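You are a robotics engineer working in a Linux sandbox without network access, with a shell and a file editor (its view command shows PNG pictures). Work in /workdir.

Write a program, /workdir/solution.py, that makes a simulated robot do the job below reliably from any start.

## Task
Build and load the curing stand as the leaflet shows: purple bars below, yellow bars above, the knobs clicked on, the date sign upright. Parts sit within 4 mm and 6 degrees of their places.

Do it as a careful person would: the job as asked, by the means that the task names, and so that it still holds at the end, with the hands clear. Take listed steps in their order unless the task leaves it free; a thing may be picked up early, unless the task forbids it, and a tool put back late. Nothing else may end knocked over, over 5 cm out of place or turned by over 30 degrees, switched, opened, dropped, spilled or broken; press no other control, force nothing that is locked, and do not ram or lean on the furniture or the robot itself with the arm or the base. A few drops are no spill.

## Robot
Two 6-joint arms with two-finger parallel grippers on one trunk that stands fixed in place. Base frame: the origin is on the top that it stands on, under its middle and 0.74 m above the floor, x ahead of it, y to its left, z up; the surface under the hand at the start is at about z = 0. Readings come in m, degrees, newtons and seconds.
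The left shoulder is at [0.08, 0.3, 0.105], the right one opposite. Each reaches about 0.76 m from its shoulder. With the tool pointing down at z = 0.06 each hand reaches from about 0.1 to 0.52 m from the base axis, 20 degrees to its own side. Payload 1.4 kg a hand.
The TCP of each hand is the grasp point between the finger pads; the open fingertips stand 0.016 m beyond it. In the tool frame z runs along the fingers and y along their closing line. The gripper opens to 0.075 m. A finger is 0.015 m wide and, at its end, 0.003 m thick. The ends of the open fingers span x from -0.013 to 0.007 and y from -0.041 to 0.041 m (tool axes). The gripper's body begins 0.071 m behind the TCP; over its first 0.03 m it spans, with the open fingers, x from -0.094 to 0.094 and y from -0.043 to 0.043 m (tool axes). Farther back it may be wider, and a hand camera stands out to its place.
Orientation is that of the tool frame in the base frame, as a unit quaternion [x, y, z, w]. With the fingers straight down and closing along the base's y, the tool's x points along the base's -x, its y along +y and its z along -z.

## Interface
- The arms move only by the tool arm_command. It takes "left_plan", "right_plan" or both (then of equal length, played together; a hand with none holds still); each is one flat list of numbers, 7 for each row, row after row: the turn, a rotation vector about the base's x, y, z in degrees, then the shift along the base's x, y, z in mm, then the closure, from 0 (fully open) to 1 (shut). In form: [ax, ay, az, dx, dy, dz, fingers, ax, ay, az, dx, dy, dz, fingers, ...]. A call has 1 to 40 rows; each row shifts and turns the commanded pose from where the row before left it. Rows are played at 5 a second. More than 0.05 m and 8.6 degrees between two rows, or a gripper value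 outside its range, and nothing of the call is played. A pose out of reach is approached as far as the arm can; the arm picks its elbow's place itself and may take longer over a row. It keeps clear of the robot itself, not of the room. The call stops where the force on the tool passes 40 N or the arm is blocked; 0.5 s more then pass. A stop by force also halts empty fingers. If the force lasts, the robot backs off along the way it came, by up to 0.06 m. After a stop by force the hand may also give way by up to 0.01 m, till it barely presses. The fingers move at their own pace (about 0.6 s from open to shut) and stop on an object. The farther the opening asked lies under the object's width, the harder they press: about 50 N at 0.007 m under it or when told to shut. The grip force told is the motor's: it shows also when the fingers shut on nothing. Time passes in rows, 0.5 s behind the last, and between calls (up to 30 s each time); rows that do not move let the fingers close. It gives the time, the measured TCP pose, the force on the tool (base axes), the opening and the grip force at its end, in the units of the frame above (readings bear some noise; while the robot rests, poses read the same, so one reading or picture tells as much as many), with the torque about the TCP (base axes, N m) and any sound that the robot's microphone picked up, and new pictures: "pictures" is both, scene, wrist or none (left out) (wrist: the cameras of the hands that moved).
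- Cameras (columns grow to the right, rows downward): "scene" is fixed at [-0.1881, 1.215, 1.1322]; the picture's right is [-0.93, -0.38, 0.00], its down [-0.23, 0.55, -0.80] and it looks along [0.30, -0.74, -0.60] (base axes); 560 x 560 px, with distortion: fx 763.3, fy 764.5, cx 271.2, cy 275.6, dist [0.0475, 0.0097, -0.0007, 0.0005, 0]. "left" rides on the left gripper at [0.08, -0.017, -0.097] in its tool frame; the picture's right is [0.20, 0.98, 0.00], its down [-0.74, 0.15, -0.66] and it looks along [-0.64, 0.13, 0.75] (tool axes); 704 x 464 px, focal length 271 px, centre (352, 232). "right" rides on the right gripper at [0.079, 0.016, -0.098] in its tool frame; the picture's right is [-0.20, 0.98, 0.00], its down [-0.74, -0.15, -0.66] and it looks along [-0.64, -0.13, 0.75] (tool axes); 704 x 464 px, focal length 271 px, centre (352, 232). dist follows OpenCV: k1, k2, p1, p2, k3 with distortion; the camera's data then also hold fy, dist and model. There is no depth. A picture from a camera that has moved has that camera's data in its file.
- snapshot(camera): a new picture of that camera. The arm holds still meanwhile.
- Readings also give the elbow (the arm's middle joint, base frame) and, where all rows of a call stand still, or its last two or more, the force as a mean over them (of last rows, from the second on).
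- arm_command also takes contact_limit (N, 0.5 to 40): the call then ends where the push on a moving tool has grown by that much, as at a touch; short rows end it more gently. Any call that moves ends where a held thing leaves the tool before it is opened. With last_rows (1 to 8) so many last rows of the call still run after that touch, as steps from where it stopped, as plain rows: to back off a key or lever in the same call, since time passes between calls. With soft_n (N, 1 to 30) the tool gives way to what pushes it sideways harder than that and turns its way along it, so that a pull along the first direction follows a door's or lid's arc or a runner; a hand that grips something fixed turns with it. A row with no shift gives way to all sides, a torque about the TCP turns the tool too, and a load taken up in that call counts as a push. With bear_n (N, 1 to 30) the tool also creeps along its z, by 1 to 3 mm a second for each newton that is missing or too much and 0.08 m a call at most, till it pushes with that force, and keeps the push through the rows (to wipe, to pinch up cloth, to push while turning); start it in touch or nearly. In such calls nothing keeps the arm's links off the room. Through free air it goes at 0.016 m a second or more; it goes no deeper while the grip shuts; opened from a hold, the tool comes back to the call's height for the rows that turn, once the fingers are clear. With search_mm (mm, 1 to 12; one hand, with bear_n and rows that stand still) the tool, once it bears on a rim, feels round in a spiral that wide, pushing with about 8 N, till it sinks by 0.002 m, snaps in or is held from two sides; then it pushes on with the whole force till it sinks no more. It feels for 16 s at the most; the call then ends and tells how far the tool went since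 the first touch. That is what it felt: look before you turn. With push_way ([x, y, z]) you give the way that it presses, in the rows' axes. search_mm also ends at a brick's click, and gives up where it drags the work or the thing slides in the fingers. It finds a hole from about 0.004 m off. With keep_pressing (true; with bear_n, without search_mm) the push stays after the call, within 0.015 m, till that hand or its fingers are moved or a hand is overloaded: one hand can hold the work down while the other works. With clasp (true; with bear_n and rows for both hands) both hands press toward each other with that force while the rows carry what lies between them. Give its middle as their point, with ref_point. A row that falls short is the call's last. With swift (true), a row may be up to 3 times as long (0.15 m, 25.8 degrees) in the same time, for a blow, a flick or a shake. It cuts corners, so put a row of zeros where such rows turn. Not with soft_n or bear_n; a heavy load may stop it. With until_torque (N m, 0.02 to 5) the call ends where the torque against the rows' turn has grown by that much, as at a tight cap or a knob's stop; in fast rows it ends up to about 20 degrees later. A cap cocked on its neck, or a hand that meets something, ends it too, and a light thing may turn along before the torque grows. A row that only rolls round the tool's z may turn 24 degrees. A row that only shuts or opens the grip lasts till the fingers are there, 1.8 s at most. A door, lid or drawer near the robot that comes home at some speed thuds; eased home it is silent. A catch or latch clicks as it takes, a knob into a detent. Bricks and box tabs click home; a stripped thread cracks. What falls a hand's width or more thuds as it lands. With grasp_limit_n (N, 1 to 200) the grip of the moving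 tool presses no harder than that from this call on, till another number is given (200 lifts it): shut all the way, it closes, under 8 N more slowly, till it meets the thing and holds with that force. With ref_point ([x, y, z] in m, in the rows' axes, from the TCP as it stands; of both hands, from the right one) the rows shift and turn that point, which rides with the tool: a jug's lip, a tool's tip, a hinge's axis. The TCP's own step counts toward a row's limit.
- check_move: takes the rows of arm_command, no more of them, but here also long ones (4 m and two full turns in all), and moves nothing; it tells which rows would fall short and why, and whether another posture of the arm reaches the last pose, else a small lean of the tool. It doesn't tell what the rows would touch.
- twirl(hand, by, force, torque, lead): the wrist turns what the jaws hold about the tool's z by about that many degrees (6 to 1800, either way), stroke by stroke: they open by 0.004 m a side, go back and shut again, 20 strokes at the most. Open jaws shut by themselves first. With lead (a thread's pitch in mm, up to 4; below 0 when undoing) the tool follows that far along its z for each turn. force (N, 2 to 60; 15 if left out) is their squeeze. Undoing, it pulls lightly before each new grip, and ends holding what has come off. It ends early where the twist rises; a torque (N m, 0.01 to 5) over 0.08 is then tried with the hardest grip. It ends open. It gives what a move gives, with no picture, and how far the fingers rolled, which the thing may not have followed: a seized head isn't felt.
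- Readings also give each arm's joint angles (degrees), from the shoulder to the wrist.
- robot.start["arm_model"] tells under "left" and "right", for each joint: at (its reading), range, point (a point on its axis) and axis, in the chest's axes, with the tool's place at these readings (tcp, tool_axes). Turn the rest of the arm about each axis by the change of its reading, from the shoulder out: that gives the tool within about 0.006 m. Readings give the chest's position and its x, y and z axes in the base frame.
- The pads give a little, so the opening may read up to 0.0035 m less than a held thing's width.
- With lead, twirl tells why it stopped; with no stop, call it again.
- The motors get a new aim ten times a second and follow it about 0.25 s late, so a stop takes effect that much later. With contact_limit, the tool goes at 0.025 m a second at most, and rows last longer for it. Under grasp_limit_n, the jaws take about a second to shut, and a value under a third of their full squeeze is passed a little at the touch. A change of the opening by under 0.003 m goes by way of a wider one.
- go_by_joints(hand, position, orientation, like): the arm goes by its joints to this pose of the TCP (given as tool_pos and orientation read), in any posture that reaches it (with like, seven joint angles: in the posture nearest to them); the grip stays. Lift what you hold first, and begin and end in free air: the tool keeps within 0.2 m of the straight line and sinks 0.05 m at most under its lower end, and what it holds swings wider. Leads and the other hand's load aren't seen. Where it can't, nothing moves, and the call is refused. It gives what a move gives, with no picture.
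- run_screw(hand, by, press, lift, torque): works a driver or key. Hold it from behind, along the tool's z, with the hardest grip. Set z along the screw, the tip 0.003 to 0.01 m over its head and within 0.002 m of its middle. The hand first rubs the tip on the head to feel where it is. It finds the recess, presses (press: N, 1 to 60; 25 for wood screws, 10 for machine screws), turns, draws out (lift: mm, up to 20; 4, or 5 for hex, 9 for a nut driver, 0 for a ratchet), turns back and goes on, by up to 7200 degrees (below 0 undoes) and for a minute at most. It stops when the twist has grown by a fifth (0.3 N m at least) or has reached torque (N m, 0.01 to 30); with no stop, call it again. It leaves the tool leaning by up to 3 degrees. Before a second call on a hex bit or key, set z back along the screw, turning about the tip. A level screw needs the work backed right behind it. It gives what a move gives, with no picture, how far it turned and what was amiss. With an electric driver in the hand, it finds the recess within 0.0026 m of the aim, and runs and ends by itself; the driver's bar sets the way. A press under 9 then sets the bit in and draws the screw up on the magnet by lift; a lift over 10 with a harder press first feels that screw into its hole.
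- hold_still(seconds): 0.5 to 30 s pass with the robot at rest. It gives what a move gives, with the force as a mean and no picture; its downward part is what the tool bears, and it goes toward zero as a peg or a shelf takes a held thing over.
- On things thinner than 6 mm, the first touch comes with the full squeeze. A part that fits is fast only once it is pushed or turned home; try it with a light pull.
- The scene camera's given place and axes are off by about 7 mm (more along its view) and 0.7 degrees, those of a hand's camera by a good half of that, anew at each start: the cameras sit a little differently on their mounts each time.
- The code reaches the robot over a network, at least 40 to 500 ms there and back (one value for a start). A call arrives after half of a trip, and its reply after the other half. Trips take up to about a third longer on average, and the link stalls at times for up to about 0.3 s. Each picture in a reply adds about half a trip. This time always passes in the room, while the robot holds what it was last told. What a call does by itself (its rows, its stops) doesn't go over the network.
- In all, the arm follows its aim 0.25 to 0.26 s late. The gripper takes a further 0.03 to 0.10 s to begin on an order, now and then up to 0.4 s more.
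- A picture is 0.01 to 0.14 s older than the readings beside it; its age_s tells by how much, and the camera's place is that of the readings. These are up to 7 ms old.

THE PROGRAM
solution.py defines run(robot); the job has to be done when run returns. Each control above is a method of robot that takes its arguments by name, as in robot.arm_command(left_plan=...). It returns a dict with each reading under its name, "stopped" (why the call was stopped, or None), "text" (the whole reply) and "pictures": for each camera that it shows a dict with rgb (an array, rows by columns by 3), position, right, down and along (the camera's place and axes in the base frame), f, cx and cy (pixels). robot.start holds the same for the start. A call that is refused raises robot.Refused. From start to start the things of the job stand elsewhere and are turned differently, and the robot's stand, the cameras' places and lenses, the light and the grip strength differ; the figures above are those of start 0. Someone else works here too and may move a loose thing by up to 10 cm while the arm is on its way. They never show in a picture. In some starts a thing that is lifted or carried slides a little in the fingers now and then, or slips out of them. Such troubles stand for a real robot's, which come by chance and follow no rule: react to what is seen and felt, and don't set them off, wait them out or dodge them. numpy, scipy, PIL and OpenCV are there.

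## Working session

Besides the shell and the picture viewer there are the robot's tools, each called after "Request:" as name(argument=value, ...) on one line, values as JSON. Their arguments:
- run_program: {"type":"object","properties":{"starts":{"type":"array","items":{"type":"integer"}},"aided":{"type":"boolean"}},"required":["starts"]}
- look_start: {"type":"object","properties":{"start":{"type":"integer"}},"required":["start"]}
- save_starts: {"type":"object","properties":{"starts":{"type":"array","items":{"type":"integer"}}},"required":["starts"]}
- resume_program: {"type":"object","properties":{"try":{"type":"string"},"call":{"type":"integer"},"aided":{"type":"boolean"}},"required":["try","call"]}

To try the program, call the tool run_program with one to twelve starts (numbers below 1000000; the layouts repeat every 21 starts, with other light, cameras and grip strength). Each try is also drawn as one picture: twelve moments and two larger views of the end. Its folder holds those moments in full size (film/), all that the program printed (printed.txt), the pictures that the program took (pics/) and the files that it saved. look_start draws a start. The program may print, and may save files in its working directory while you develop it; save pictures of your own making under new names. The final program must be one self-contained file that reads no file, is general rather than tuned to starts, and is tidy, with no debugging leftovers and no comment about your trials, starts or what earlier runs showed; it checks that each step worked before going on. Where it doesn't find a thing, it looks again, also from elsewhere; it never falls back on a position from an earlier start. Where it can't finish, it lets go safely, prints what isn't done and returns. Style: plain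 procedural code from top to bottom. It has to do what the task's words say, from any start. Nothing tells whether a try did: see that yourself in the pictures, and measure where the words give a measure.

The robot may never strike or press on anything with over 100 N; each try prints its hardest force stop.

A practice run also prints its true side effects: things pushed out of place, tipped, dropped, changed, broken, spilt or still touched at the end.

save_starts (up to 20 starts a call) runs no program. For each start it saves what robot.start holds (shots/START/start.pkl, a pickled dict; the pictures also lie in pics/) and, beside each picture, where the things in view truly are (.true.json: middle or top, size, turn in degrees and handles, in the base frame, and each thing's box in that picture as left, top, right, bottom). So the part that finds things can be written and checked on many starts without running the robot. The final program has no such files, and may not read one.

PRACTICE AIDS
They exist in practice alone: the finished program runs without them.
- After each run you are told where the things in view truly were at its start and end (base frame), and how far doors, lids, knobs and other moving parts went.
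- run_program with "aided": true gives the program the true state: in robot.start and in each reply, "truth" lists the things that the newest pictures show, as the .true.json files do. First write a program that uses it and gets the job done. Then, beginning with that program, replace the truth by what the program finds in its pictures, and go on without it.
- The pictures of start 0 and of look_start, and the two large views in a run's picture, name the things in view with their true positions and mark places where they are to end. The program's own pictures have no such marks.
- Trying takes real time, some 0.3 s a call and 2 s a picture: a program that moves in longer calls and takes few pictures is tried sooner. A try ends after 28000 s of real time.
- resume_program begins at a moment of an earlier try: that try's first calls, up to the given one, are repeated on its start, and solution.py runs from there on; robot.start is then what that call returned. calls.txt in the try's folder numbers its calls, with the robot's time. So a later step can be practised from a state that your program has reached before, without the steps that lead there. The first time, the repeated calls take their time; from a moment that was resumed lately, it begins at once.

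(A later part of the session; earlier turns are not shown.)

Request:
run_program(starts=[43,51,53,55,47,48,49,50,54], aided=true)

```text
start 43: the program ran to its end; ended at 3152 s after 865 calls; force stops 0; side effects: none; picture: runs/016_start43/film.png
truly, at the start (base frame, m): curing stand base middle [0.304, -0.123, 0.013], turned -93.0 degrees; slatted deck middle [0.455, -0.12, 0.009], turned -90.0 degrees; corner post middle [0.39, -0.352, 0.069], turned -92.0 degrees; corner post middle [0.388, -0.402, 0.069], turned -92.0 degrees; corner post middle [0.386, -0.452, 0.069], turned -92.0 degrees; corner post middle [0.385, -0.502, 0.069], turned -92.0 degrees; new lavender soap bar middle [0.102, 0.092, 0.03], turned 104.0 degrees; new lavender soap bar middle [0.24, 0.118, 0.03], turned -176.0 degrees; new lavender soap bar middle [0.4, 0.117, 0.03], turned 11.0 degrees; new lavender soap bar middle [0.371, 0.307, 0.03], turned 169.0 degrees; new calendula soap bar middle [0.18, -0.364, 0.03], turned -53.0 degrees; new calendula soap bar middle [0.11, -0.19, 0.03], turned 126.0 degrees; new calendula soap bar middle [0.593, -0.267, 0.03], turned -46.0 degrees; new calendula soap bar middle [0.121, -0.528, 0.03], turned 43.0 degrees; date sign middle [0.291, 0.196, 0.031], turned -83.0 degrees; post knob middle [0.18, -0.035, 0.011], turned -93.0 degrees
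truly, at the end (base frame, m): curing stand base middle [0.304, -0.123, 0.013], turned -93.0 degrees; slatted deck middle [0.317, -0.124, 0.117], turned -92.0 degrees; corner post middle [0.282, 0.0, 0.069], turned -33.0 degrees; corner post middle [0.365, -0.004, 0.069], turned -31.0 degrees; corner post middle [0.271, -0.244, 0.069], turned -51.0 degrees; new lavender soap bar middle [0.316, -0.148, 0.05], turned -2.0 degrees; new lavender soap bar middle [0.315, -0.195, 0.05], turned 177.0 degrees; new lavender soap bar middle [0.319, -0.098, 0.05], turned -3.0 degrees; new lavender soap bar middle [0.322, -0.053, 0.05], turned 178.0 degrees; new calendula soap bar middle [0.315, -0.148, 0.15], turned -2.0 degrees; new calendula soap bar middle [0.11, -0.19, 0.03], turned 126.0 degrees; new calendula soap bar middle [0.317, -0.1, 0.15], turned -3.0 degrees; new calendula soap bar middle [0.313, -0.196, 0.15], turned 178.0 degrees; date sign middle [0.291, 0.196, 0.031], turned -83.0 degrees; post knob middle [0.282, 0.0, 0.132], turned -81.0 degrees; post knob middle [0.353, -0.248, 0.132], turned -166.0 degrees
0.  ]
Trouble: no hand can move a yellow part
Not done: 1 x yellow, 1 x sign
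                                                                                                                                                                                                                                                                                                                                                                                                                                                                                                                                                                                                                                                                                                                                                                                                                                                                                                                                                                                                                                                                                                                                                                                                                                                                                                                                                                                                                                                                                                                                                                                                                                                                                                                                                                                                                                                                                                                                                                                                                                                                                                                                                                                                                                                                                                                                                                                                                                                                                                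real 4374 s, cpu 529 s

start 51: the program ran to its end; ended at 2706 s after 808 calls; force stops 0; side effects: none; picture: runs/016_start51/film.png
truly, at the start (base frame, m): curing stand base middle [0.312, -0.211, 0.013], turned -88.0 degrees; slatted deck middle [0.455, -0.22, 0.009], turned -90.0 degrees; corner post middle [0.405, -0.457, 0.069], turned -89.0 degrees; corner post middle [0.406, -0.557, 0.069], turned -90.0 degrees; corner post middle [0.406, -0.607, 0.069], turned -90.0 degrees; new lavender soap bar middle [0.272, -0.027, 0.03], turned 9.0 degrees; new lavender soap bar middle [0.273, 0.022, 0.03], turned 0.0 degrees; new lavender soap bar middle [0.161, -0.155, 0.03], turned 78.0 degrees; new lavender soap bar middle [0.302, 0.124, 0.03], turned -131.0 degrees; new calendula soap bar middle [0.618, -0.394, 0.03], turned 85.0 degrees; new calendula soap bar middle [0.59, -0.273, 0.03], turned 168.0 degrees; new calendula soap bar middle [0.183, -0.478, 0.03], turned -163.0 degrees; new calendula soap bar middle [0.241, -0.577, 0.03], turned -96.0 degrees; date sign middle [0.479, 0.016, 0.031], turned -76.0 degrees; post knob middle [0.415, -0.007, 0.011], turned 9.0 degrees; post knob middle [0.121, 0.128, 0.011], turned -8.0 degrees
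truly, at the end (base frame, m): curing stand base middle [0.312, -0.211, 0.013], turned -88.0 degrees; slatted deck middle [0.326, -0.212, 0.117], turned 92.0 degrees; corner post middle [0.288, -0.334, 0.069], turned -87.0 degrees; corner post middle [0.37, -0.332, 0.069], turned -88.0 degrees; corner post middle [0.281, -0.091, 0.069], turned 14.0 degrees; new lavender soap bar middle [0.326, -0.188, 0.05], turned 2.0 degrees; new lavender soap bar middle [0.325, -0.14, 0.05], turned 2.0 degrees; new lavender soap bar middle [0.325, -0.235, 0.05], turned 2.0 degrees; new lavender soap bar middle [0.329, -0.282, 0.05], turned -178.0 degrees; new calendula soap bar middle [0.324, -0.139, 0.15], turned -178.0 degrees; new calendula soap bar middle [0.329, -0.284, 0.15], turned -178.0 degrees; new calendula soap bar middle [0.327, -0.237, 0.15], turned -178.0 degrees; new calendula soap bar middle [0.327, -0.188, 0.15], turned 2.0 degrees; date sign middle [0.252, -0.214, 0.031], turned -88.0 degrees; post knob middle [0.281, -0.091, 0.132], turned 67.0 degrees; post knob middle [0.288, -0.334, 0.132], turned 22.0 degrees
RUE sign [ 252. -214.   31.] yaw -88.0 tilt 0
The stand is built and loaded.
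                                                                                                                                                                                                                                                                                                                                                                                                                                                                                                                                                                                                                                                                                                                                                                                                                                                                                                                                                                                                                                                                                                                                                                                                                                                                                                                                                                                                                                                                                                                                                                                                                                                                                                                                                                                                                                                                                                                                                                                                                                                                                                                                                                                                                                                                                                                                                                                                                                                                                                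real 3759 s, cpu 225 s

start 53: the program ran to its end; ended at 3320 s after 868 calls; force stops 0; side effects: none; picture: runs/016_start53/film.png
truly, at the start (base frame, m): curing stand base middle [0.211, 0.331, 0.013], turned -96.0 degrees; slatted deck middle [0.398, 0.306, 0.009], turned -91.0 degrees; corner post middle [0.362, 0.096, 0.069], turned -104.0 degrees; corner post middle [0.349, 0.047, 0.069], turned -104.0 degrees; corner post middle [0.337, -0.001, 0.069], turned -104.0 degrees; corner post middle [0.324, -0.049, 0.069], turned -104.0 degrees; new lavender soap bar middle [0.138, 0.568, 0.03], turned -167.0 degrees; new lavender soap bar middle [0.242, 0.591, 0.03], turned -57.0 degrees; new lavender soap bar middle [-0.013, 0.522, 0.03], turned -80.0 degrees; new lavender soap bar middle [0.339, 0.562, 0.03], turned -99.0 degrees; new calendula soap bar middle [0.188, -0.076, 0.03], turned -21.0 degrees; new calendula soap bar middle [0.108, 0.085, 0.03], turned -27.0 degrees; new calendula soap bar middle [0.131, 0.003, 0.03], turned 14.0 degrees; new calendula soap bar middle [0.574, 0.139, 0.03], turned -121.0 degrees; date sign middle [0.28, 0.708, 0.031], turned -82.0 degrees; post knob middle [0.415, 0.526, 0.011], turned 123.0 degrees
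truly, at the end (base frame, m): curing stand base middle [0.211, 0.331, 0.013], turned -96.0 degrees; slatted deck middle [0.226, 0.329, 0.117], turned -96.0 degrees; corner post middle [0.198, 0.455, 0.069], turned -36.0 degrees; corner post middle [0.253, 0.203, 0.069], turned -95.0 degrees; corner post middle [0.172, 0.212, 0.069], turned -74.0 degrees; new lavender soap bar middle [0.232, 0.4, 0.05], turned 174.0 degrees; new lavender soap bar middle [0.226, 0.353, 0.05], turned 173.0 degrees; new lavender soap bar middle [0.217, 0.259, 0.05], turned 173.0 degrees; new lavender soap bar middle [0.221, 0.306, 0.05], turned 174.0 degrees; new calendula soap bar middle [0.216, 0.258, 0.15], turned -7.0 degrees; new calendula soap bar middle [0.234, 0.401, 0.15], turned -6.0 degrees; new calendula soap bar middle [0.223, 0.306, 0.15], turned 173.0 degrees; date sign middle [0.37, 0.212, 0.023], turned -121.0 degrees; post knob middle [0.253, 0.203, 0.132], turned 1.0 degrees; post knob middle [0.198, 0.455, 0.132], turned -150.0 degrees; post knob middle [0.172, 0.212, 0.132], turned -43.0 degrees
[ 0.55 -0.36 -0.  ]
Trouble: no hand can move a sign part
Not done: 1 x sign
                                                                                                                                                                                                                                                                                                                                                                                                                                                                                                                                                                                                                                                                                                                                                                                                                                                                                                                                                                                                                                                                                                                                                                                                                                                     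                                                                                                                                                                                                                                                                                                                                                                                                                                                                                                                                                                                                                                                                                                                                                                                                                                                                                                                                                                                                                                                                                                                                                                                                                                           real 4685 s, cpu 391 s

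start 55: the program ran to its end; ended at 4968 s after 1405 calls; force stops 0; side effects: none; picture: runs/016_start55/film.png
truly, at the start (base frame, m): curing stand base middle [0.313, -0.033, 0.013], turned 90.0 degrees; slatted deck middle [0.455, -0.12, 0.009], turned -90.0 degrees; corner post middle [0.4, -0.31, 0.069], turned -90.0 degrees; corner post middle [0.4, -0.36, 0.069], turned -90.0 degrees; corner post middle [0.4, -0.41, 0.069], turned -90.0 degrees; corner post middle [0.4, -0.46, 0.069], turned -90.0 degrees; new lavender soap bar middle [0.36, 0.296, 0.03], turned -165.0 degrees; new lavender soap bar middle [0.464, 0.126, 0.03], turned 82.0 degrees; new lavender soap bar middle [0.145, 0.08, 0.03], turned 93.0 degrees; new lavender soap bar middle [0.203, 0.231, 0.03], turned -23.0 degrees; new calendula soap bar middle [0.303, -0.515, 0.03], turned 134.0 degrees; new calendula soap bar middle [0.274, -0.333, 0.03], turned -55.0 degrees; new calendula soap bar middle [0.559, -0.233, 0.03], turned 67.0 degrees; new calendula soap bar middle [0.156, -0.418, 0.03], turned 86.0 degrees; date sign middle [0.4, 0.185, 0.031], turned -83.0 degrees; post knob middle [0.097, 0.165, 0.011], turned 166.0 degrees
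truly, at the end (base frame, m): curing stand base middle [0.314, -0.033, 0.013], turned 89.0 degrees; slatted deck middle [0.299, -0.033, 0.117], turned -91.0 degrees; corner post middle [0.339, -0.156, 0.069], turned -53.0 degrees; corner post middle [0.257, -0.154, 0.069], turned -50.0 degrees; corner post middle [0.26, 0.089, 0.069], turned -13.0 degrees; corner post middle [0.341, 0.088, 0.069], turned -11.0 degrees; new lavender soap bar middle [0.301, 0.038, 0.05], turned 179.0 degrees; new lavender soap bar middle [0.298, -0.009, 0.05], turned 180.0 degrees; new lavender soap bar middle [0.298, -0.055, 0.05], turned 179.0 degrees; new lavender soap bar middle [0.296, -0.104, 0.05], turned 180.0 degrees; new calendula soap bar middle [0.303, -0.515, 0.03], turned 134.0 degrees; new calendula soap bar middle [0.274, -0.333, 0.03], turned -55.0 degrees; new calendula soap bar middle [0.559, -0.233, 0.03], turned 67.0 degrees; new calendula soap bar middle [0.156, -0.418, 0.03], turned 86.0 degrees; date sign middle [0.4, 0.185, 0.031], turned -83.0 degrees; post knob middle [0.103, -0.108, 0.011], turned -160.0 degrees
was stopped: a pose is out of reach
Not done: 1 x knob, 4 x yellow, 1 x sign
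                                                                                                                                                                                                                                                                                                                                                                                                                                                                                                                                                                                                                                                                                                                                                                                                                                                                                                                                                                                                                                                                                                                                                                                                                                                                                                                                                                                                                                                                                                                                                                                                                                                                                                                                                                                                                                                                                                                                                                                                                                                                                                                                                                                                                                                                                                                                                                                                                                                                                                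real 7583 s, cpu 404 s

start 47: the program ran to its end; ended at 1892 s after 601 calls; force stops 0; side effects: none; picture: runs/016_start47/film.png
truly, at the start (base frame, m): curing stand base middle [0.304, -0.119, 0.013], turned -85.0 degrees; slatted deck middle [0.455, -0.12, 0.009], turned -90.0 degrees; corner post middle [0.4, -0.351, 0.069], turned -94.0 degrees; corner post middle [0.396, -0.401, 0.069], turned -95.0 degrees; corner post middle [0.392, -0.451, 0.069], turned -95.0 degrees; corner post middle [0.388, -0.501, 0.069], turned -95.0 degrees; new lavender soap bar middle [0.251, 0.115, 0.03], turned 81.0 degrees; new lavender soap bar middle [0.47, 0.115, 0.03], turned 124.0 degrees; new lavender soap bar middle [0.437, 0.324, 0.03], turned -51.0 degrees; new lavender soap bar middle [0.304, 0.274, 0.03], turned -33.0 degrees; new calendula soap bar middle [0.173, -0.117, 0.03], turned -72.0 degrees; new calendula soap bar middle [0.194, -0.406, 0.03], turned 170.0 degrees; new calendula soap bar middle [0.505, -0.449, 0.03], turned 178.0 degrees; new calendula soap bar middle [0.284, -0.539, 0.03], turned 1.0 degrees; date sign middle [0.394, 0.227, 0.031], turned -93.0 degrees; post knob middle [0.086, -0.041, 0.011], turned 129.0 degrees
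truly, at the end (base frame, m): curing stand base middle [0.304, -0.119, 0.013], turned -85.0 degrees; slatted deck middle [0.318, -0.118, 0.117], turned -85.0 degrees; corner post middle [0.348, 0.007, 0.069], turned -26.0 degrees; corner post middle [0.267, -0.001, 0.069], turned 15.0 degrees; corner post middle [0.288, -0.243, 0.069], turned -26.0 degrees; new lavender soap bar middle [0.325, -0.189, 0.05], turned 5.0 degrees; new lavender soap bar middle [0.315, -0.093, 0.05], turned -175.0 degrees; new lavender soap bar middle [0.321, -0.141, 0.05], turned 5.0 degrees; new lavender soap bar middle [0.312, -0.047, 0.05], turned 5.0 degrees; new calendula soap bar middle [0.316, -0.094, 0.15], turned -175.0 degrees; new calendula soap bar middle [0.319, -0.144, 0.15], turned -175.0 degrees; new calendula soap bar middle [0.324, -0.19, 0.15], turned -175.0 degrees; new calendula soap bar middle [0.312, -0.046, 0.15], turned 6.0 degrees; date sign middle [0.245, -0.124, 0.031], turned 95.0 degrees; post knob middle [0.288, -0.243, 0.132], turned -133.0 degrees; post knob middle [0.267, -0.001, 0.132], turned -81.0 degrees
TRUE sign [ 245. -124.   31.] yaw 95.0 tilt 0
The stand is built and loaded.
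                                                                                                                                                                                                                                                                                                                                                                                                                                                                                                                                                                                                                                                                                                                                                                                                                                                                                                                                                                                                                                                                                                                                                                                                                                                                                                                                                                                                                                                                                                                                                                                                                                                                                                                                                                                                                                                                                                                                                                                                                                                                                                                                                                                                                                                                                                                                                                                                                                                                                                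real 2933 s, cpu 134 s

start 48: the program ran to its end; ended at 2640 s after 770 calls; force stops 0; side effects: none; picture: runs/016_start48/film.png
truly, at the start (base frame, m): curing stand base middle [0.299, -0.126, 0.013], turned -95.0 degrees; slatted deck middle [0.455, -0.12, 0.009], turned -90.0 degrees; corner post middle [0.431, -0.323, 0.07], turned -91.0 degrees; corner post middle [0.417, -0.363, 0.069], turned -101.0 degrees; corner post middle [0.407, -0.412, 0.069], turned -101.0 degrees; corner post middle [0.397, -0.461, 0.069], turned -101.0 degrees; new lavender soap bar middle [0.321, 0.079, 0.03], turned 6.0 degrees; new lavender soap bar middle [0.104, 0.099, 0.03], turned -74.0 degrees; new lavender soap bar middle [0.223, 0.148, 0.03], turned 159.0 degrees; new lavender soap bar middle [0.271, 0.321, 0.03], turned -23.0 degrees; new calendula soap bar middle [0.156, -0.206, 0.03], turned -69.0 degrees; new calendula soap bar middle [0.546, -0.244, 0.03], turned 84.0 degrees; new calendula soap bar middle [0.248, -0.344, 0.03], turned 41.0 degrees; new calendula soap bar middle [0.16, -0.513, 0.03], turned 12.0 degrees; date sign middle [0.4, 0.226, 0.031], turned -77.0 degrees; post knob middle [0.177, 0.056, 0.011], turned -151.0 degrees
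truly, at the end (base frame, m): curing stand base middle [0.299, -0.126, 0.013], turned -95.0 degrees; slatted deck middle [0.313, -0.127, 0.117], turned -95.0 degrees; corner post middle [0.283, -0.003, 0.069], turned -85.0 degrees; corner post middle [0.344, -0.252, 0.069], turned -136.0 degrees; corner post middle [0.262, -0.246, 0.069], turned -71.0 degrees; new lavender soap bar middle [0.308, -0.199, 0.05], turned -5.0 degrees; new lavender soap bar middle [0.311, -0.151, 0.05], turned 175.0 degrees; new lavender soap bar middle [0.319, -0.054, 0.05], turned 176.0 degrees; new lavender soap bar middle [0.315, -0.102, 0.05], turned -5.0 degrees; new calendula soap bar middle [0.313, -0.151, 0.15], turned 176.0 degrees; new calendula soap bar middle [0.321, -0.056, 0.15], turned -5.0 degrees; new calendula soap bar middle [0.307, -0.199, 0.15], turned -4.0 degrees; new calendula soap bar middle [0.316, -0.104, 0.15], turned -5.0 degrees; date sign middle [0.241, -0.121, 0.031], turned -95.0 degrees; post knob middle [0.262, -0.246, 0.132], turned -167.0 degrees; post knob middle [0.344, -0.252, 0.132], turned 168.0 degrees
RUE sign [ 241. -121.   31.] yaw -95.0 tilt 3
The stand is built and loaded.
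                                                                                                                                                                                                                                                                                                                                                                                                                                                                                                                                                                                                                                                                                                                                                                                                                                                                                                                                                                                                                                                                                                                                                                                                                                                                                                                                                                                                                                                                                                                                                                                                                                                                                                                                                                                                                                                                                                                                                                                                                                                                                                                                                                                                                                                                                                                                                                                                                                                                                                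real 3786 s, cpu 360 s

start 49: the program ran to its end; ended at 3747 s after 1012 calls; force stops 1, the hardest at 40 N; side effects: none; picture: runs/016_start49/film.png
truly, at the start (base frame, m): curing stand base middle [0.312, -0.078, 0.013], turned -90.0 degrees; slatted deck middle [0.455, -0.07, 0.009], turned -90.0 degrees; corner post middle [0.411, -0.282, 0.069], turned -97.0 degrees; corner post middle [0.405, -0.331, 0.069], turned -97.0 degrees; corner post middle [0.398, -0.381, 0.069], turned -97.0 degrees; corner post middle [0.392, -0.43, 0.069], turned -97.0 degrees; new lavender soap bar middle [0.176, 0.018, 0.03], turned 1.0 degrees; new lavender soap bar middle [0.29, 0.161, 0.03], turned 9.0 degrees; new lavender soap bar middle [0.08, 0.005, 0.03], turned -98.0 degrees; new lavender soap bar middle [0.211, 0.39, 0.03], turned 68.0 degrees; new calendula soap bar middle [0.301, -0.357, 0.03], turned 78.0 degrees; new calendula soap bar middle [0.23, -0.303, 0.03], turned -64.0 degrees; new calendula soap bar middle [0.218, -0.474, 0.03], turned -3.0 degrees; new calendula soap bar middle [0.512, -0.368, 0.03], turned 174.0 degrees; date sign middle [0.407, 0.214, 0.031], turned -109.0 degrees; post knob middle [0.493, 0.242, 0.011], turned -76.0 degrees
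truly, at the end (base frame, m): curing stand base middle [0.312, -0.078, 0.013], turned -91.0 degrees; slatted deck middle [0.326, -0.077, 0.117], turned -91.0 degrees; corner post middle [0.287, 0.045, 0.069], turned -53.0 degrees; corner post middle [0.369, 0.043, 0.069], turned -52.0 degrees; new lavender soap bar middle [0.327, -0.004, 0.05], turned -1.0 degrees; new lavender soap bar middle [0.326, -0.101, 0.05], turned 0.0 degrees; new lavender soap bar middle [0.326, -0.054, 0.05], turned -1.0 degrees; new calendula soap bar middle [0.301, -0.357, 0.03], turned 78.0 degrees; new calendula soap bar middle [0.23, -0.303, 0.03], turned -64.0 degrees; new calendula soap bar middle [0.218, -0.474, 0.03], turned -3.0 degrees; new calendula soap bar middle [0.512, -0.368, 0.03], turned 174.0 degrees; date sign middle [0.417, 0.21, 0.031], turned -112.0 degrees; post knob middle [0.318, 0.144, 0.011], turned -60.0 degrees; post knob middle [0.287, 0.045, 0.132], turned -37.0 degrees; post knob middle [0.369, 0.043, 0.132], turned -180.0 degrees; end board middle [0.3, -0.53, 0.025], turned 180.0 degrees
16  0.02  0.02] F [-1.4 -1.7  3.6] 
Not done: 1 x knob, 4 x yellow, 1 x sign
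                                                                                                                                                                                                                                                                                                                                                                                                                                                                                                                                                                                                                                                                                                                                                                                                                                                                                                                                                                                                                                                                                                                                                                                                                                                                                                                                                                                                                                                                                                                                                                                                                                                                                                                                                                                                                                                                                                                                                                                                                                                                                                                                                                                                                                                                                                                                                                                                                                                                                                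real 5139 s, cpu 456 s

start 50: the program ran to its end; ended at 2006 s after 602 calls; force stops 0; side effects: none; picture: runs/016_start50/film.png
truly, at the start (base frame, m): curing stand base middle [0.307, 0.184, 0.013], turned -91.0 degrees; slatted deck middle [0.455, 0.18, 0.009], turned -90.0 degrees; corner post middle [0.4, -0.01, 0.069], turned -90.0 degrees; corner post middle [0.4, -0.06, 0.069], turned -90.0 degrees; corner post middle [0.4, -0.11, 0.069], turned -90.0 degrees; corner post middle [0.4, -0.16, 0.069], turned -90.0 degrees; new lavender soap bar middle [0.304, 0.351, 0.03], turned 2.0 degrees; new lavender soap bar middle [0.177, 0.388, 0.03], turned 4.0 degrees; new lavender soap bar middle [0.13, 0.513, 0.03], turned 66.0 degrees; new lavender soap bar middle [0.418, 0.395, 0.03], turned -74.0 degrees; new calendula soap bar middle [0.621, 0.06, 0.03], turned 29.0 degrees; new calendula soap bar middle [0.307, -0.054, 0.03], turned -7.0 degrees; new calendula soap bar middle [0.111, -0.041, 0.03], turned 141.0 degrees; date sign middle [0.44, 0.529, 0.031], turned -88.0 degrees; post knob middle [0.467, 0.597, 0.011], turned 69.0 degrees; post knob middle [0.358, 0.528, 0.011], turned 113.0 degrees
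truly, at the end (base frame, m): curing stand base middle [0.307, 0.184, 0.013], turned -91.0 degrees; slatted deck middle [0.321, 0.183, 0.117], turned -90.0 degrees; corner post middle [0.281, 0.306, 0.069], turned -11.0 degrees; corner post middle [0.363, 0.305, 0.069], turned -50.0 degrees; corner post middle [0.279, 0.063, 0.069], turned -51.0 degrees; new lavender soap bar middle [0.32, 0.257, 0.05], turned 0.0 degrees; new lavender soap bar middle [0.318, 0.113, 0.05], turned 0.0 degrees; new lavender soap bar middle [0.321, 0.208, 0.05], turned 0.0 degrees; new lavender soap bar middle [0.321, 0.16, 0.05], turned -1.0 degrees; new calendula soap bar middle [0.321, 0.207, 0.15], turned -1.0 degrees; new calendula soap bar middle [0.319, 0.256, 0.15], turned 0.0 degrees; new calendula soap bar middle [0.32, 0.159, 0.15], turned 0.0 degrees; date sign middle [0.248, 0.185, 0.031], turned 89.0 degrees; post knob middle [0.363, 0.305, 0.132], turned -24.0 degrees; side board middle [0.355, -0.45, 0.025], turned 0.0 degrees; side board middle [0.355, -0.388, 0.025], turned 180.0 degrees
 ] TRUE sign [248. 185.  31.] yaw 89.0 tilt 0
The stand is built and loaded.
                                                                                                                                                                                                                                                                                                                                                                                                                                                                                                                                                                                                                                                                                                                                                                                                                                                                                                                                                                                                                                                                                                                                                                                                                                                               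                                                                                                                                                                                                                                                                                                                                                                                                                                                                                                                                                                                                                                                                                                                                                                                                                                                                                                                                                                                                                                                                                                                                                                                                                                 real 3038 s, cpu 139 s

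start 54: the program ran to its end; ended at 1640 s after 534 calls; force stops 0; side effects: none; picture: runs/016_start54/film.png
truly, at the start (base frame, m): curing stand base middle [0.29, -0.23, 0.013], turned -89.0 degrees; slatted deck middle [0.444, -0.204, 0.009], turned -90.0 degrees; corner post middle [0.401, -0.411, 0.069], turned -92.0 degrees; corner post middle [0.399, -0.461, 0.069], turned -92.0 degrees; corner post middle [0.398, -0.511, 0.069], turned -92.0 degrees; corner post middle [0.396, -0.561, 0.069], turned -92.0 degrees; new lavender soap bar middle [0.089, -0.068, 0.03], turned -65.0 degrees; new lavender soap bar middle [0.19, 0.037, 0.03], turned 92.0 degrees; new lavender soap bar middle [0.265, 0.041, 0.03], turned -88.0 degrees; new lavender soap bar middle [0.181, 0.191, 0.03], turned -42.0 degrees; new calendula soap bar middle [0.321, -0.63, 0.03], turned 2.0 degrees; new calendula soap bar middle [0.053, -0.511, 0.03], turned 106.0 degrees; new calendula soap bar middle [0.185, -0.438, 0.03], turned -59.0 degrees; new calendula soap bar middle [0.605, -0.373, 0.03], turned 19.0 degrees; date sign middle [0.337, 0.007, 0.031], turned -74.0 degrees; post knob middle [0.319, 0.223, 0.011], turned -42.0 degrees
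truly, at the end (base frame, m): curing stand base middle [0.29, -0.23, 0.013], turned -89.0 degrees; slatted deck middle [0.305, -0.23, 0.117], turned -89.0 degrees; corner post middle [0.347, -0.351, 0.069], turned -89.0 degrees; corner post middle [0.344, -0.107, 0.069], turned -48.0 degrees; corner post middle [0.265, -0.352, 0.069], turned -87.0 degrees; corner post middle [0.262, -0.108, 0.069], turned -29.0 degrees; new lavender soap bar middle [0.304, -0.253, 0.05], turned -179.0 degrees; new lavender soap bar middle [0.304, -0.206, 0.05], turned 1.0 degrees; new lavender soap bar middle [0.304, -0.303, 0.05], turned -180.0 degrees; new lavender soap bar middle [0.305, -0.158, 0.05], turned -179.0 degrees; new calendula soap bar middle [0.305, -0.158, 0.15], turned 1.0 degrees; new calendula soap bar middle [0.304, -0.206, 0.15], turned -179.0 degrees; new calendula soap bar middle [0.304, -0.255, 0.15], turned 1.0 degrees; new calendula soap bar middle [0.305, -0.3, 0.15], turned 1.0 degrees; date sign middle [0.231, -0.231, 0.031], turned 91.0 degrees; post knob middle [0.344, -0.107, 0.132], turned -69.0 degrees
TRUE sign [ 231. -231.   31.] yaw 91.0 tilt 0
The stand is built and loaded.
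                                                                                                                                                                                                                                                                                                                                                                                                                                                                                                                                                                                                                                                                                                                                                                                                                                                                                                                                                                                                                                                                                                                                                                                                                                                                                                                                                                                                                                                                                                                                                                                                                                                                                                                                                                                                                                                                                                                                                                                                                                                                                                                                                                                                                                                                                                                                                                                                                                                                                                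real 2666 s, cpu 120 s
```

```bash
pkill -f "sleep 120"; cd /workdir; awk 'NR%2==0{print $3}' tmp/mem.txt | sort -n | tail -1; for s in 43 49 53 55 51 48 47 50 54; do echo "== $s"; grep -n "Trouble\|found\|heard\|doubt [a-z]\|REFUSED\|Error" runs/016_start$s/printed.txt | cut -c1-190 | head -32; done
```

```text
2579
== 43
341:Trouble: no hand can move a yellow part
347:Trouble: the right arm was stopped: a pose is out of reach
355:Trouble: the right arm was stopped: a pose is out of reach
361:Trouble: the right arm was stopped: a pose is out of reach
365:Trouble: no hand can move a yellow part
371:Trouble: no hand can move a yellow part
375:Trouble: no hand can move a yellow part
379:Trouble: no hand can move a yellow part
== 49
4:[87]   found rack [ 396.07 -361.08   -0.  ] [-0.  0.  1.] TRUE post [ 398. -381.   69.] yaw -97.0 tilt 0
6:[87]   found post [ 399.84 -336.85    6.1 ] [-0.   -0.01  1.  ] TRUE post [ 405. -331.   69.] yaw -97.0 tilt 0
8:[87]   found post [ 406.38 -287.35    6.32] [ 0. -0.  1.] TRUE post [ 411. -282.   69.] yaw -97.0 tilt 0
10:[87]   found post [ 392.59 -386.98    6.12] [0. 0. 1.] TRUE post [ 398. -381.   69.] yaw -97.0 tilt 0
12:[87]   found post [ 386.25 -436.8     6.1 ] [-0.  0.  1.] TRUE post [ 392. -430.   69.] yaw -97.0 tilt 0
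66:Trouble: the left arm was stopped: a pose is out of reach
229:  [484] heard: thud
231:Trouble: the right arm was stopped: stopped in row 27 (right hand): the held thing left the tool; the commanded pose is now the measured one
234:[531]   found knob [377.25 232.74  11.5 ] [-0.14 -0.99 -0.  ] TRUE sign [407. 214.  31.] yaw -109.0 tilt 0
239:Trouble: the knob part is not where it was
242:[581]   found knob [384.17 228.87  13.68] [-0.76 -0.61 -0.25] TRUE sign [407. 214.  31.] yaw -109.0 tilt 0
245:Trouble: no hand can move a knob part
254:Trouble: the hand does not get round the knob part
262:Trouble: the left arm was stopped: stopped in row 1 (left hand): the force on the tool passed its limit at 40 N (the readings are from after the stop); the commanded pose is now the meas
269:Trouble: the hand does not get round the knob part
276:Trouble: the hand does not get round the knob part
374:Trouble: the knob part does not go in
== 53
137:Trouble: the deck part is not where it was
140:[289]   found deck [390.06 368.92   0.  ] [0. 0. 1.] TRUE deck [386. 369.   9.] yaw -93.0 tilt 0
143:[289]   doubt sign None [282.81 708.99   8.  ] 0.61 102 [-0.44 -1.18 -0.66]
359:Trouble: no hand can move a sign part
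361:[636]   doubt purple 0 [238.29 400.18  48.18] 0.43 47 [-1.56 -0.71  0.18]
365:Trouble: no hand can move a sign part
367:[675]   doubt purple 1 [232.97 352.41  48.38] 0.53 66 [-1.51 -0.63 -1.32]
371:Trouble: no hand can move a sign part
375:Trouble: no hand can move a sign part
379:Trouble: no hand can move a sign part
383:Trouble: no hand can move a sign part
386:[832]   doubt post 3 [203.31 454.21   4.41] 0.55 120 [-3.15  3.57 -0.01]
388:[832]   found post [203.81 454.55   4.38] [0. 0. 1.] TRUE post [198. 455.  69.] yaw -36.0 tilt 0
390:Trouble: no hand can move a sign part
392:[868]   doubt knob 3 [202.58 454.57 118.82] 0.60 31 [ 0.3  -0.19  0.14]
396:Trouble: no hand can move a sign part
== 55
225:  [355] heard: pop
235:Trouble: the left arm was stopped: stopped in row 5 (left hand): the held thing left the tool; the commanded pose is now the measured one
238:[415]   found knob [344.93  81.78 123.64] [0.03 0.59 0.8 ] TRUE post [342.  88.  69.] yaw -8.0 tilt 1
268:Trouble: the right arm was stopped: stopped in row 12 (right hand): the arm was blocked; the commanded pose is now the measured one
360:Trouble: the knob part does not go in
423:Trouble: no hand can move a knob part
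425:[796]   doubt knob None [331.02  72.34 120.84] 0.60 113 [-0.78 -0.66 -0.35]
429:Trouble: no hand can move a knob part
436:Trouble: the hand does not get round the knob part
438:[891]   doubt knob None [332.15  72.94 117.28] 0.55 140 [-1.32  0.32  1.46]
442:Trouble: no hand can move a knob part
527:Trouble: the knob part does not go in
537:[1095]   doubt knob None [331.45  67.83 123.24] 0.54 209 [-8.16 -0.21 -1.57]
543:Trouble: the knob part is not where it was
546:[1142]   found knob [313.61  79.31 129.31] [ 0.89 -0.42  0.2 ] TRUE post [342.  88.  69.] yaw -13.0 tilt 0
621:Trouble: the knob part does not go in
713:Trouble: the knob part does not go in
716:Trouble: the left arm was stopped: a pose is out of reach
== 51
181:Trouble: the knob part is not where it was
184:[355]   found knob [ 146.72 -104.42    0.  ] [0. 0. 1.] TRUE post [282. -91.  69.] yaw 14.0 tilt 0
192:  [367] heard: thud
194:Trouble: the right arm was stopped: stopped in row 19 (right hand): the held thing left the tool; the commanded pose is now the measured one
197:[412]   found knob [191.65 163.4   11.5 ] [ 0.16 -0.99  0.  ] TRUE post [282. -91.  69.] yaw 14.0 tilt 0
207:Trouble: the stand is not where it was
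261:Trouble: the stand is not where it was
== 48
4:[87]   found rack [ 407.67 -391.33   -0.  ] [-0.  0.  1.] TRUE post [ 407. -412.   69.] yaw -101.0 tilt 0
6:[87]   found post [ 414.53 -368.71    5.71] [-0. -0.  1.] TRUE post [ 417. -363.   69.] yaw -101.0 tilt 0
8:[87]   found post [ 403.73 -417.65    5.61] [-0. -0.  1.] TRUE post [ 407. -412.   69.] yaw -101.0 tilt 0
10:[87]   found post [ 424.79 -319.78    5.99] [ 0. -0.  1.] TRUE post [ 427. -315.   69.] yaw -93.0 tilt 0
12:[87]   found post [ 392.53 -466.81    5.75] [0. 0. 1.] TRUE post [ 397. -461.   69.] yaw -101.0 tilt 0
50:Trouble: the purple part is not where it was
53:[190]   found purple [274.7  317.42  30.49] [ 0.   -0.02  1.  ] TRUE bar [271. 321.  30.] yaw -23.0 tilt 0
190:Trouble: the stand is not where it was
192:[439]   doubt purple 3 [ 306.43 -202.21   50.14] 0.37 269 [ 0.9  -0.25 -0.8 ]
194:[439]   doubt deck 0 [ 313.1  -130.56  108.58] 0.40 4390 [-1.31  0.22  0.05]
196:[439]   found deck [316.2  -90.98 112.51] [-0.02 -0.25  0.97] TRUE deck [316. -89. 121.] yaw -94.0 tilt 14
250:  [516] heard: pop
339:Trouble: the hand does not get round the yellow part
340:Trouble: the right arm was stopped: a pose is out of reach
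== 47
== 50
287:Trouble: the yellow part is not in its place
== 54
183:  [334] heard: pop
```

```bash
cd /workdir; sed -n 1,3p runs/016_start43/printed.txt | cut -c1-400; sed -n 300,366p runs/016_start43/printed.txt | grep -v "settle\|  miss\|follow" | cut -c1-260
```

```text
[46] survey purple 0.89 purple 0.93 purple 0.89 purple 0.86 knob 0.97 knob 0.93 knob 0.91 knob 0.92 full rack 0.88 base 0.91 deck 0.89 yellow 0.93 yellow 0.96 yellow 0.90 yellow 0.95 holder 0.78
[46] purple left grip 4 place 0 15.8 [0.36 0.31 0.03]
[50]   target open 75 0.95 134 [ 0.03 -0.33  0.49] [-0.19 -0.   -0.09] doubt [0.13 0.04 0.2 ] TRUE bar [371. 307.  30.] yaw 169.0 tilt 0
[506]   reach right hand would fall short: row 10, 11, 12 (row 10: the arm would meet the robot's body; short by 0.017 m and 2.0 degrees; no clear posture reaches the last pose from here)
[507] yellow right grip 2 place None 13.1 [ 0.11 -0.19  0.03]
[508]   reach right hand would fall short: row 10, 11, 12 (row 10: the arm would meet the robot's body; short by 0.015 m and 2.0 degrees; no clear posture reaches the last pose from here; it does with the tool turn
[509] yellow right grip 10 place None 13.1 [ 0.11 -0.19  0.03]
[510]   reach right hand would fall short: row 10, 11, 12 (row 10: the arm would meet the robot's body; short by 0.014 m and 2.0 degrees; no clear posture reaches the last pose from here; it does with the tool turn
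[511] yellow right grip 15 place None 13.0 [ 0.11 -0.19  0.03]
[512]   reach right hand would fall short: row 10, 11 (row 10: the arm would meet the robot's body; short by 0.012 m and 2.0 degrees; another posture of the arm reaches the last pose)
[513] yellow right grip 14 place None 12.9 [ 0.11 -0.19  0.03]
[514]   reach right hand would fall short: row 10, 11 (row 10: the arm would meet the robot's body; short by 0.011 m and 3.0 degrees; another posture of the arm reaches the last pose)
[515] yellow right grip 11 place None 12.9 [ 0.11 -0.19  0.03]
[516]   reach right hand would fall short: row 10, 11 (row 10: the arm would meet the robot's body; short by 0.015 m and 2.0 degrees; another posture of the arm reaches the last pose)
[517] yellow right grip 17 place None 12.9 [ 0.11 -0.19  0.03]
[518]   reach right hand would fall short: row 10, 11, 12 (row 10: the arm would meet the robot's body; short by 0.014 m and 2.0 degrees; no clear posture reaches the last pose from here; it does with the tool turn
[519] yellow right grip 16 place None 12.8 [ 0.11 -0.19  0.03]
[520]   reach right hand would fall short: row 10, 11 (row 10: the arm would meet the robot's body; short by 0.013 m and 2.0 degrees; another posture of the arm reaches the last pose)
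[521] yellow right grip 18 place None 12.7 [ 0.11 -0.19  0.03]
[522]   reach right hand would fall short: row 10, 11, 12 (row 10: the arm would meet the robot's body; short by 0.016 m and 2.0 degrees; no clear posture reaches the last pose from here)
[523] yellow right grip 9 place None 12.5 [ 0.11 -0.19  0.03]
[524]   reach right hand would fall short: row 10, 11, 12 (row 10: the arm would meet the robot's body; short by 0.018 m and 2.0 degrees; no clear posture reaches the last pose from here; it does with the tool turn
[525] yellow right grip 3 place None 11.6 [ 0.11 -0.19  0.03]
[526]   reach right hand would fall short: row 10, 11, 12 (row 10: the arm would meet the robot's body; short by 0.015 m and 2.0 degrees; another posture of the arm reaches the last pose)
[527] yellow right grip 18 place None 10.9 [ 0.11 -0.19  0.03]
[528]   reach right hand would fall short: row 10, 11 (row 10: the arm would meet the robot's body; short by 0.003 m and 0.0 degrees; another posture of the arm reaches the last pose)
[529] yellow right grip 2 place None 10.8 [ 0.11 -0.19  0.03]
[530]   reach right hand would fall short: row 10, 11 (row 10: the arm would meet the robot's body; short by 0.013 m and 3.0 degrees; another posture of the arm reaches the last pose)
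[531] yellow right grip 9 place None 10.5 [ 0.11 -0.19  0.03]
[532]   reach right hand would fall short: row 10, 11, 12 (row 10: the arm would meet the robot's body; short by 0.018 m and 4.0 degrees; no clear posture reaches the last pose from here)
[533] yellow right grip 17 place None 10.4 [ 0.11 -0.19  0.03]
[534]   reach right hand would fall short: row 10, 11, 12 (row 10: the arm would meet the robot's body; short by 0.017 m and 2.0 degrees; another posture of the arm reaches the last pose)
[535] yellow right grip 2 place None 9.8 [ 0.11 -0.19  0.03]
[536]   reach right hand would fall short: row 10, 11, 12 (row 10: the arm would meet the robot's body; short by 0.018 m and 3.0 degrees; no clear posture reaches the last pose from here)
[537] yellow right grip 16 place None 9.8 [ 0.11 -0.19  0.03]
[538]   reach right hand would fall short: row 11 (row 11: the arm would meet the robot's body; short by 0.005 m and 1.0 degrees; another posture of the arm reaches the last pose)
[539] yellow right grip 1 place None 9.5 [ 0.11 -0.19  0.03]
[540]   reach right hand would fall short: row 10, 11, 12 (row 10: the arm would meet the robot's body; short by 0.012 m and 3.0 degrees; another posture of the arm reaches the last pose)
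[541] yellow right grip 1 place None 9.5 [ 0.11 -0.19  0.03]
[542]   reach right hand would fall short: row 10, 11, 12 (row 10: the arm would meet the robot's body; short by 0.012 m and 3.0 degrees; another posture of the arm reaches the last pose)
[543] yellow right grip 16 place None 9.3 [ 0.11 -0.19  0.03]
[544]   reach right hand would fall short: row 10, 11, 12 (row 10: the arm would meet the robot's body; short by 0.023 m and 4.0 degrees; no clear posture reaches the last pose from here)
[545] yellow right grip 15 place None 8.7 [ 0.11 -0.19  0.03]
[546]   reach right hand would fall short: row 9, 10, 11, 12 (row 9: the arm would meet the robot's body; short by 0.022 m and 5.0 degrees; no clear posture reaches the last pose from here)
Trouble: no hand can move a yellow part
[587] yellow right grip 2 place None 13.3 [ 0.11 -0.19  0.03]
[592]   target open 75 0.97 134 [1.   0.04 0.35] [-0.12  0.11  0.41] doubt [0.05 0.07 0.29] TRUE bar [ 110. -190.   30.] yaw 126.0 tilt 0
Trouble: the right arm was stopped: a pose is out of reach
[640] yellow left grip 26 place 0 8.0 [ 0.11 -0.19  0.03]
[641]   reach left hand would fall short: row 11 (row 11: the arm would meet the robot's body; short by 0.011 m and 1.0 degrees; another posture of the arm reaches the last pose)
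[642] yellow right grip 16 place None 12.5 [ 0.11 -0.19  0.03]
[647]   target open 75 0.96 134 [0.82 0.39 0.51] [-0.01  0.12  0.11] doubt [0.08 0.09 0.23] TRUE bar [ 110. -190.   30.] yaw 126.0 tilt 0
Trouble: the right arm was stopped: a pose is out of reach
[692] yellow right grip 2 place None 14.4 [ 0.11 -0.19  0.03]
[698]   target open 75 0.98 134 [ 0.29 -0.46  0.29] [-0.07  0.06  0.09] doubt [0.05 0.07 0.28] TRUE bar [ 110. -190.   30.] yaw 126.0 tilt 0
Trouble: the right arm was stopped: a pose is out of reach
Trouble: no hand can move a yellow part
```

```bash
cd /workdir; sed -n 1,3p runs/016_start49/printed.txt | cut -c1-400; sed -n 58,70p runs/016_start49/printed.txt | cut -c1-260; echo ...; sed -n 222,310p runs/016_start49/printed.txt | grep -v "follow" | cut -c1-230
```

```text
[46] survey purple 0.90 purple 0.91 purple 0.85 purple 0.87 knob 0.95 knob 0.96 knob 0.92 knob 0.95 base 0.89 deck 0.88 yellow 0.98 yellow 0.93 yellow 0.97 yellow 0.95 holder 0.79
[87]   follow base 0.92 0.92 [-0.07 -0.33  0.01]
[87]   seek rack 0.73 s0.54 n2152 [ 396. -361.   -0.] z1.00 | 0.56 s0.54 n1363 [ 298. -649.    0.] z1.00 | 0.53 s0.55 n676 [400. 785.  -0.] z1.00 | 0.45 s0.55 n825 [628. 712.   0.] z1.00
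[153]   stand base 0.94 349 [ 0.14 -0.13  0.14] [ 0.   -0.01  0.  ] doubt [0.06 0.04 0.08]
[153]   miss [ 0.18  0.19 -9.98] [-0.16 -0.14 -0.14]
[154]   ease 0.0 2.0 [-0.29  0.73  2.93] [ 0.18 -0.09  0.03] F [ 0.   1.  -1.8] 
[155]   ease 3 1.0 [-0.09  0.04  0.73] [ 0.03 -0.08  0.24] F [-0.3 -0.2  0.9] 
[159]   stand base 0.93 344 [ 0.    0.62 -0.47] [ 0.02 -0.02  0.02] doubt [0.08 0.05 0.12]
[159]   check 0.86 117 [-0.04 -0.03  1.11] [0.09 0.81 0.3 ] doubt [0.17 0.03 0.19] TRUE bar [326. -54.  50.] yaw 0.0 tilt 0
[159] purple left grip 21 place 2 13.2 [0.08 0.   0.03]
[163]   target open 44 0.94 99 [-0.79  0.36  0.3 ] [-0.03 -0.23  0.09] doubt [0.04 0.27 0.1 ] TRUE bar [80.  5. 30.] yaw -98.0 tilt 0
Trouble: the left arm was stopped: a pose is out of reach
[210]   follow base 0.87 0.87 [-1.19 -0.71  0.01]
[210]   follow rack 0.88 0.88 [ 0.02 -0.07  0.  ]
[210]   follow holder 0.91 0.91 [ 0.05 -0.08 -0.  ]
[210] purple left grip 12 place 2 13.7 [0.08 0.   0.03]
...
[468]   stand deck 0.96 238 [ 0.43 -0.3  -0.21] [ 0.05 -0.03  0.24] doubt [0.11 0.07 0.13]
[468]   check 0.88 27 [ 0.22 -0.81 -0.2 ] [-0.32  0.58  0.13] doubt [0.32 0.63 0.38] TRUE knob [ 284. -200.  132.] yaw -128.0 tilt 0
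[468] knob right grip 5 place 0 14.3 [0.39 0.1  0.  ]
[475]   target open 63 0.93 30 [ 1.14 -1.49  0.02] [ 0.01 -0.01  0.11] doubt [0.12 0.11 0.39] TRUE post [368.  43.  69.] yaw -52.0 tilt 0
[480]   settle 3 [-1.12 -0.74 -1.45] [ 0.    0.01 -0.16] droop [-0.14  0.86 -0.66 -0.2  -0.26 -0.07] q [ 67.  54.  64.  57. 126. -93.]
[481]   shut 0.0217 [0.92 0.83 1.44]
[482]   ease 0.0 0.0 [-1.81 -1.62 -6.95] [-0.85  0.5   0.09] F [-0.7 -1.2 -0.3] 
  [484] heard: thud
  [484] stopped: stopped in row 27 (right hand): the held thing left the tool; the commanded pose is now the measured one
Trouble: the right arm was stopped: stopped in row 27 (right hand): the held thing left the tool; the commanded pose is now the measured one
[531]   seek knob 0.74 s0.72 n234 [377. 233.  11.] z-0.00 | T0.79 s0.71 n234 [370. 228.  11.] z0.28 | T0.79 s0.69 n214 [382. 219.   4.] z0.71 | 0.69 s0.72 n216 [377. 224.   0.] z1.00
[531]   found knob [377.25 232.74  11.5 ] [-0.14 -0.99 -0.  ] TRUE sign [407. 214.  31.] yaw -109.0 tilt 0
[531] knob left grip 18 place None 14.9 [0.38 0.23 0.01]
[536]   target open 37 0.60 36 [-0.39 -0.29 -0.01] [-0.   -0.    0.31] doubt [0.31 0.27 0.37] TRUE sign [407. 214.  31.] yaw -109.0 tilt 0
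Trouble: the knob part is not where it was
[581]   seek knob T0.91 s0.72 n129 [384. 229.  14.] z-0.25 | T0.75 s0.71 n117 [378. 217.   5.] z0.61 | 0.67 s0.77 n123 [377. 232.  12.] z0.00 | 0.61 s0.77 n117 [377. 225.   0.] z1.00
[581]   found knob [384.17 228.87  13.68] [-0.76 -0.61 -0.25] TRUE sign [407. 214.  31.] yaw -109.0 tilt 0
Trouble: no hand can move a knob part
[621] knob left grip 16 place None 15.1 [0.38 0.23 0.01]
[626]   target open 37 0.94 38 [-0.18  0.69  0.08] [-7.99  7.43  6.71] doubt [0.22 0.37 0.85] TRUE sign [407. 214.  31.] yaw -109.0 tilt 0
[626] knob right grip 4 place 0 12.9 [0.38 0.23 0.01]
[633]   target open 37 0.81 34 [ 1.29  0.76 -1.63] [-0.73  0.65  0.42] doubt [0.55 0.37 0.26] TRUE sign [407. 214.  31.] yaw -109.0 tilt 0
[638]   settle 3 [-0.86 -3.01 -5.19] [-0.27  0.3  -0.27] droop [ 0.01 -0.24  2.63 -0.2  -0.06  0.37] q [ 66.  58.  49.  32. 115.   5.]
Trouble: the hand does not get round the knob part
[683] knob left grip 16 place None 16.6 [0.38 0.23 0.01]
[688]   target open 37 0.87 38 [-0.98 -0.25  1.43] [ 0.15 -0.41  1.32] doubt [0.17 0.44 0.87] TRUE sign [407. 214.  31.] yaw -110.0 tilt 0
[693]   settle 3 [-0.05 -1.12 -4.85] [-0.51  0.44 -0.08] droop [-0.92  1.91  0.68 -2.23 -3.   -0.32] q [  30.   -3.  144.   15.  108. -103.]
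  [694] stopped: stopped in row 1 (left hand): the force on the tool passed its limit at 40 N (the readings are from after the stop); the commanded pose is now the measured one
Trouble: the left arm was stopped: stopped in row 1 (left hand): the force on the tool passed its limit at 40 N (the readings are from after the stop); the commanded pose is now the measured one
[741] knob left grip 1 place None 16.7 [0.39 0.23 0.01]
[745]   target open 37 0.90 36 [ 1.25  0.22 -0.72] [0.06 0.07 1.94] doubt [0.43 0.25 0.62] TRUE sign [407. 214.  31.] yaw -110.0 tilt 0
[750]   settle 3 [-4.69  0.84 -5.65] [0.15 1.18 0.09] droop [ 0.07  1.32  1.44  0.56  0.26 -0.08] q [  6.   2. 131.  24.  89.  58.]
Trouble: the hand does not get round the knob part
[795] knob left grip 17 place None 16.3 [0.39 0.23 0.01]
[800]   target open 37 0.79 36 [-0.48 -1.12  0.37] [ 0.53 -0.36  0.86] doubt [0.14 0.42 0.7 ] TRUE sign [411. 212.  31.] yaw -109.0 tilt 0
[805]   settle 3 [ 0.52 -1.7  -5.16] [-0.5   0.42 -0.42] droop [-0.39  2.47  0.77 -2.87 -2.24 -0.32] q [  25.   -2.  140.   21.   98. -103.]
Trouble: the hand does not get round the knob part
[850] knob left grip 0 place None 16.5 [0.39 0.23 0.01]
[854]   target open 37 0.92 36 [ 0.46 -0.41  0.08] [ 0.49 -0.16  0.78] doubt [0.38 0.19 0.7 ] TRUE sign [411. 212.  31.] yaw -109.0 tilt 0
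[859]   settle 3 [ 1.7  -0.18 -4.27] [ 0.27 -0.16  0.14] droop [ 0.5   1.89  0.79 -3.    1.01  0.38] q [  2.   6. 126.  31.  80.  55.]
[860]   shut 0.0218 [3.67 0.   2.03]
[861]   ease 0.0 0.0 [  0.7   -0.83 -13.78] [1.02 0.22 0.45] F [-0.4 -1.  -1.2] 
[864]   load 0.86 16 (0.86) [-2.85 -0.09  0.17] [-0.   -0.12 -0.  ] doubt [0.44 0.2  0.73] TRUE post [286.  44.  69.] yaw -52.0 tilt 0
[864]   miss [ -3.28   0.57 -49.48] [ 0.47  1.03 -0.14]
[867]   settle 1 [-0.65 -0.46 -0.11] [-0.01  0.23 -0.1 ] droop [-0.14  0.1  -0.22  0.1  -0.02 -0.14] q [ 24.  17. 109.  56.  89.  54.]
[868]   load 0.83 16 (0.76) [-3.43 -0.01  1.97] [0.   1.75 0.  ] doubt [0.46 0.22 0.7 ] TRUE post [286.  44.  69.] yaw -52.0 tilt 0
[868]   miss [-1.15 -0.83 -3.34] [ 0.92 -1.4  -0.1 ]
[872]   settle 3 [1.29 0.11 0.93] [-0.08 -0.14 -0.27] droop [-0.16  0.07 -0.37  0.08  0.06 -0.14] q [ 25.  16. 110.  55.  90.  55.]
[873]   ease 0.0 0.0 [0.56 0.59 1.22] [ 0.03 -0.11  0.13] F [1.6 0.  0.5] 
[874]   ease 3 0.0 [-0.11  1.99 -0.02] [ 0.45  0.12 -0.33] F [ 0.8 -1.4  3.2] 
[877] knob right grip 3 place 0 16.2 [0.33 0.14 0.01]
[883]   target open 75 0.93 34 [-0.24  2.21 -0.23] [ 0.   -0.   -0.08] doubt [0.34 0.2  0.31] TRUE post [286.  44.  69.] yaw -52.0 tilt 0
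[885]   settle 0 [0.21 1.04 0.13] [ 0.28 -0.24 -0.01] droop [0. 0. 0. 0. 0. 0.] q [ 62.  39.  78.  36. 102.  32.]
[886]   shut 0.0217 [-0.11 -0.24  0.03]
[887]   ease 0.0 0.0 [-1.02 -1.01 -1.24] [-0.39  0.21 -0.01] F [-1.3 -1.8 -1.1] 
[891]   load 0.57 14 (0.47) [-3.29 -0.26 -1.2 ] [ -0.01 -10.     0.02] doubt [1.16 0.28 0.9 ] TRUE knob [ 284. -200.  132.] yaw -128.0 tilt 0
[891]   stand deck 0.94 653 [-0.62 -0.17 -0.19] [-0.01 -0.01  0.  ] doubt [0.07 0.16 0.16]
[891]   miss [ -0.46   4.29 -41.86] [10.11 -3.21  0.1 ]
[896]   settle 3 [ 0.73 -0.15 -0.14] [-0.06 -0.15 -0.06] droop [ 0.27 -0.51  0.27 -0.17  0.01  0.64] q [-18.   0. 133.  37.  16. 101.]
[897]   load 0.56 14 (0.44) [-3.74 -0.39 -0.89] [ -0.03 -11.42  -0.02] doubt [1.28 0.35 1.1 ] TRUE post [ 366. -200.   69.] yaw -32.0 tilt 0
[897]   stand deck 0.94 639 [-0.99  0.76 -0.37] [-0.08 -0.01  0.06] doubt [0.06 0.16 0.13]
[897]   miss [  0.18   0.19 -16.89] [ 1.2  -0.62  0.02]
[898]   ease 0.0 2.0 [-0.54  0.66  1.34] [ 0.05 -0.21 -0.04] F [ 0.1 -0.8  0. ] 
[899]   ease 3 1.0 [-0.02 -0.09  3.88] [ 0.61 -0.41  0.12] F [0.3 0.  4.5] 
[900]   ease 8 0.0 [ 0.31 -1.13  1.92] [ 0.31  0.94 -0.22] F [0.  0.8 8.8] 
[901]   ease 14 0.0 [ 1.65 -1.25  0.47] [-0.52  0.92 -0.59] F [ 2.   0.6 12.9] 
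[902]   ease 22 0.0 [ 2.79 -1.87 -2.49] [-0.47  1.93 -0.89] F [ 1.5  1.4 23. ] 
[905]   load 0.48 16 (0.48) [-1.29  0.05 -2.05] [ 0.01 -1.14  0.03] doubt [0.66 0.25 0.68] TRUE knob [ 284. -200.  132.] yaw -129.0 tilt 0
```

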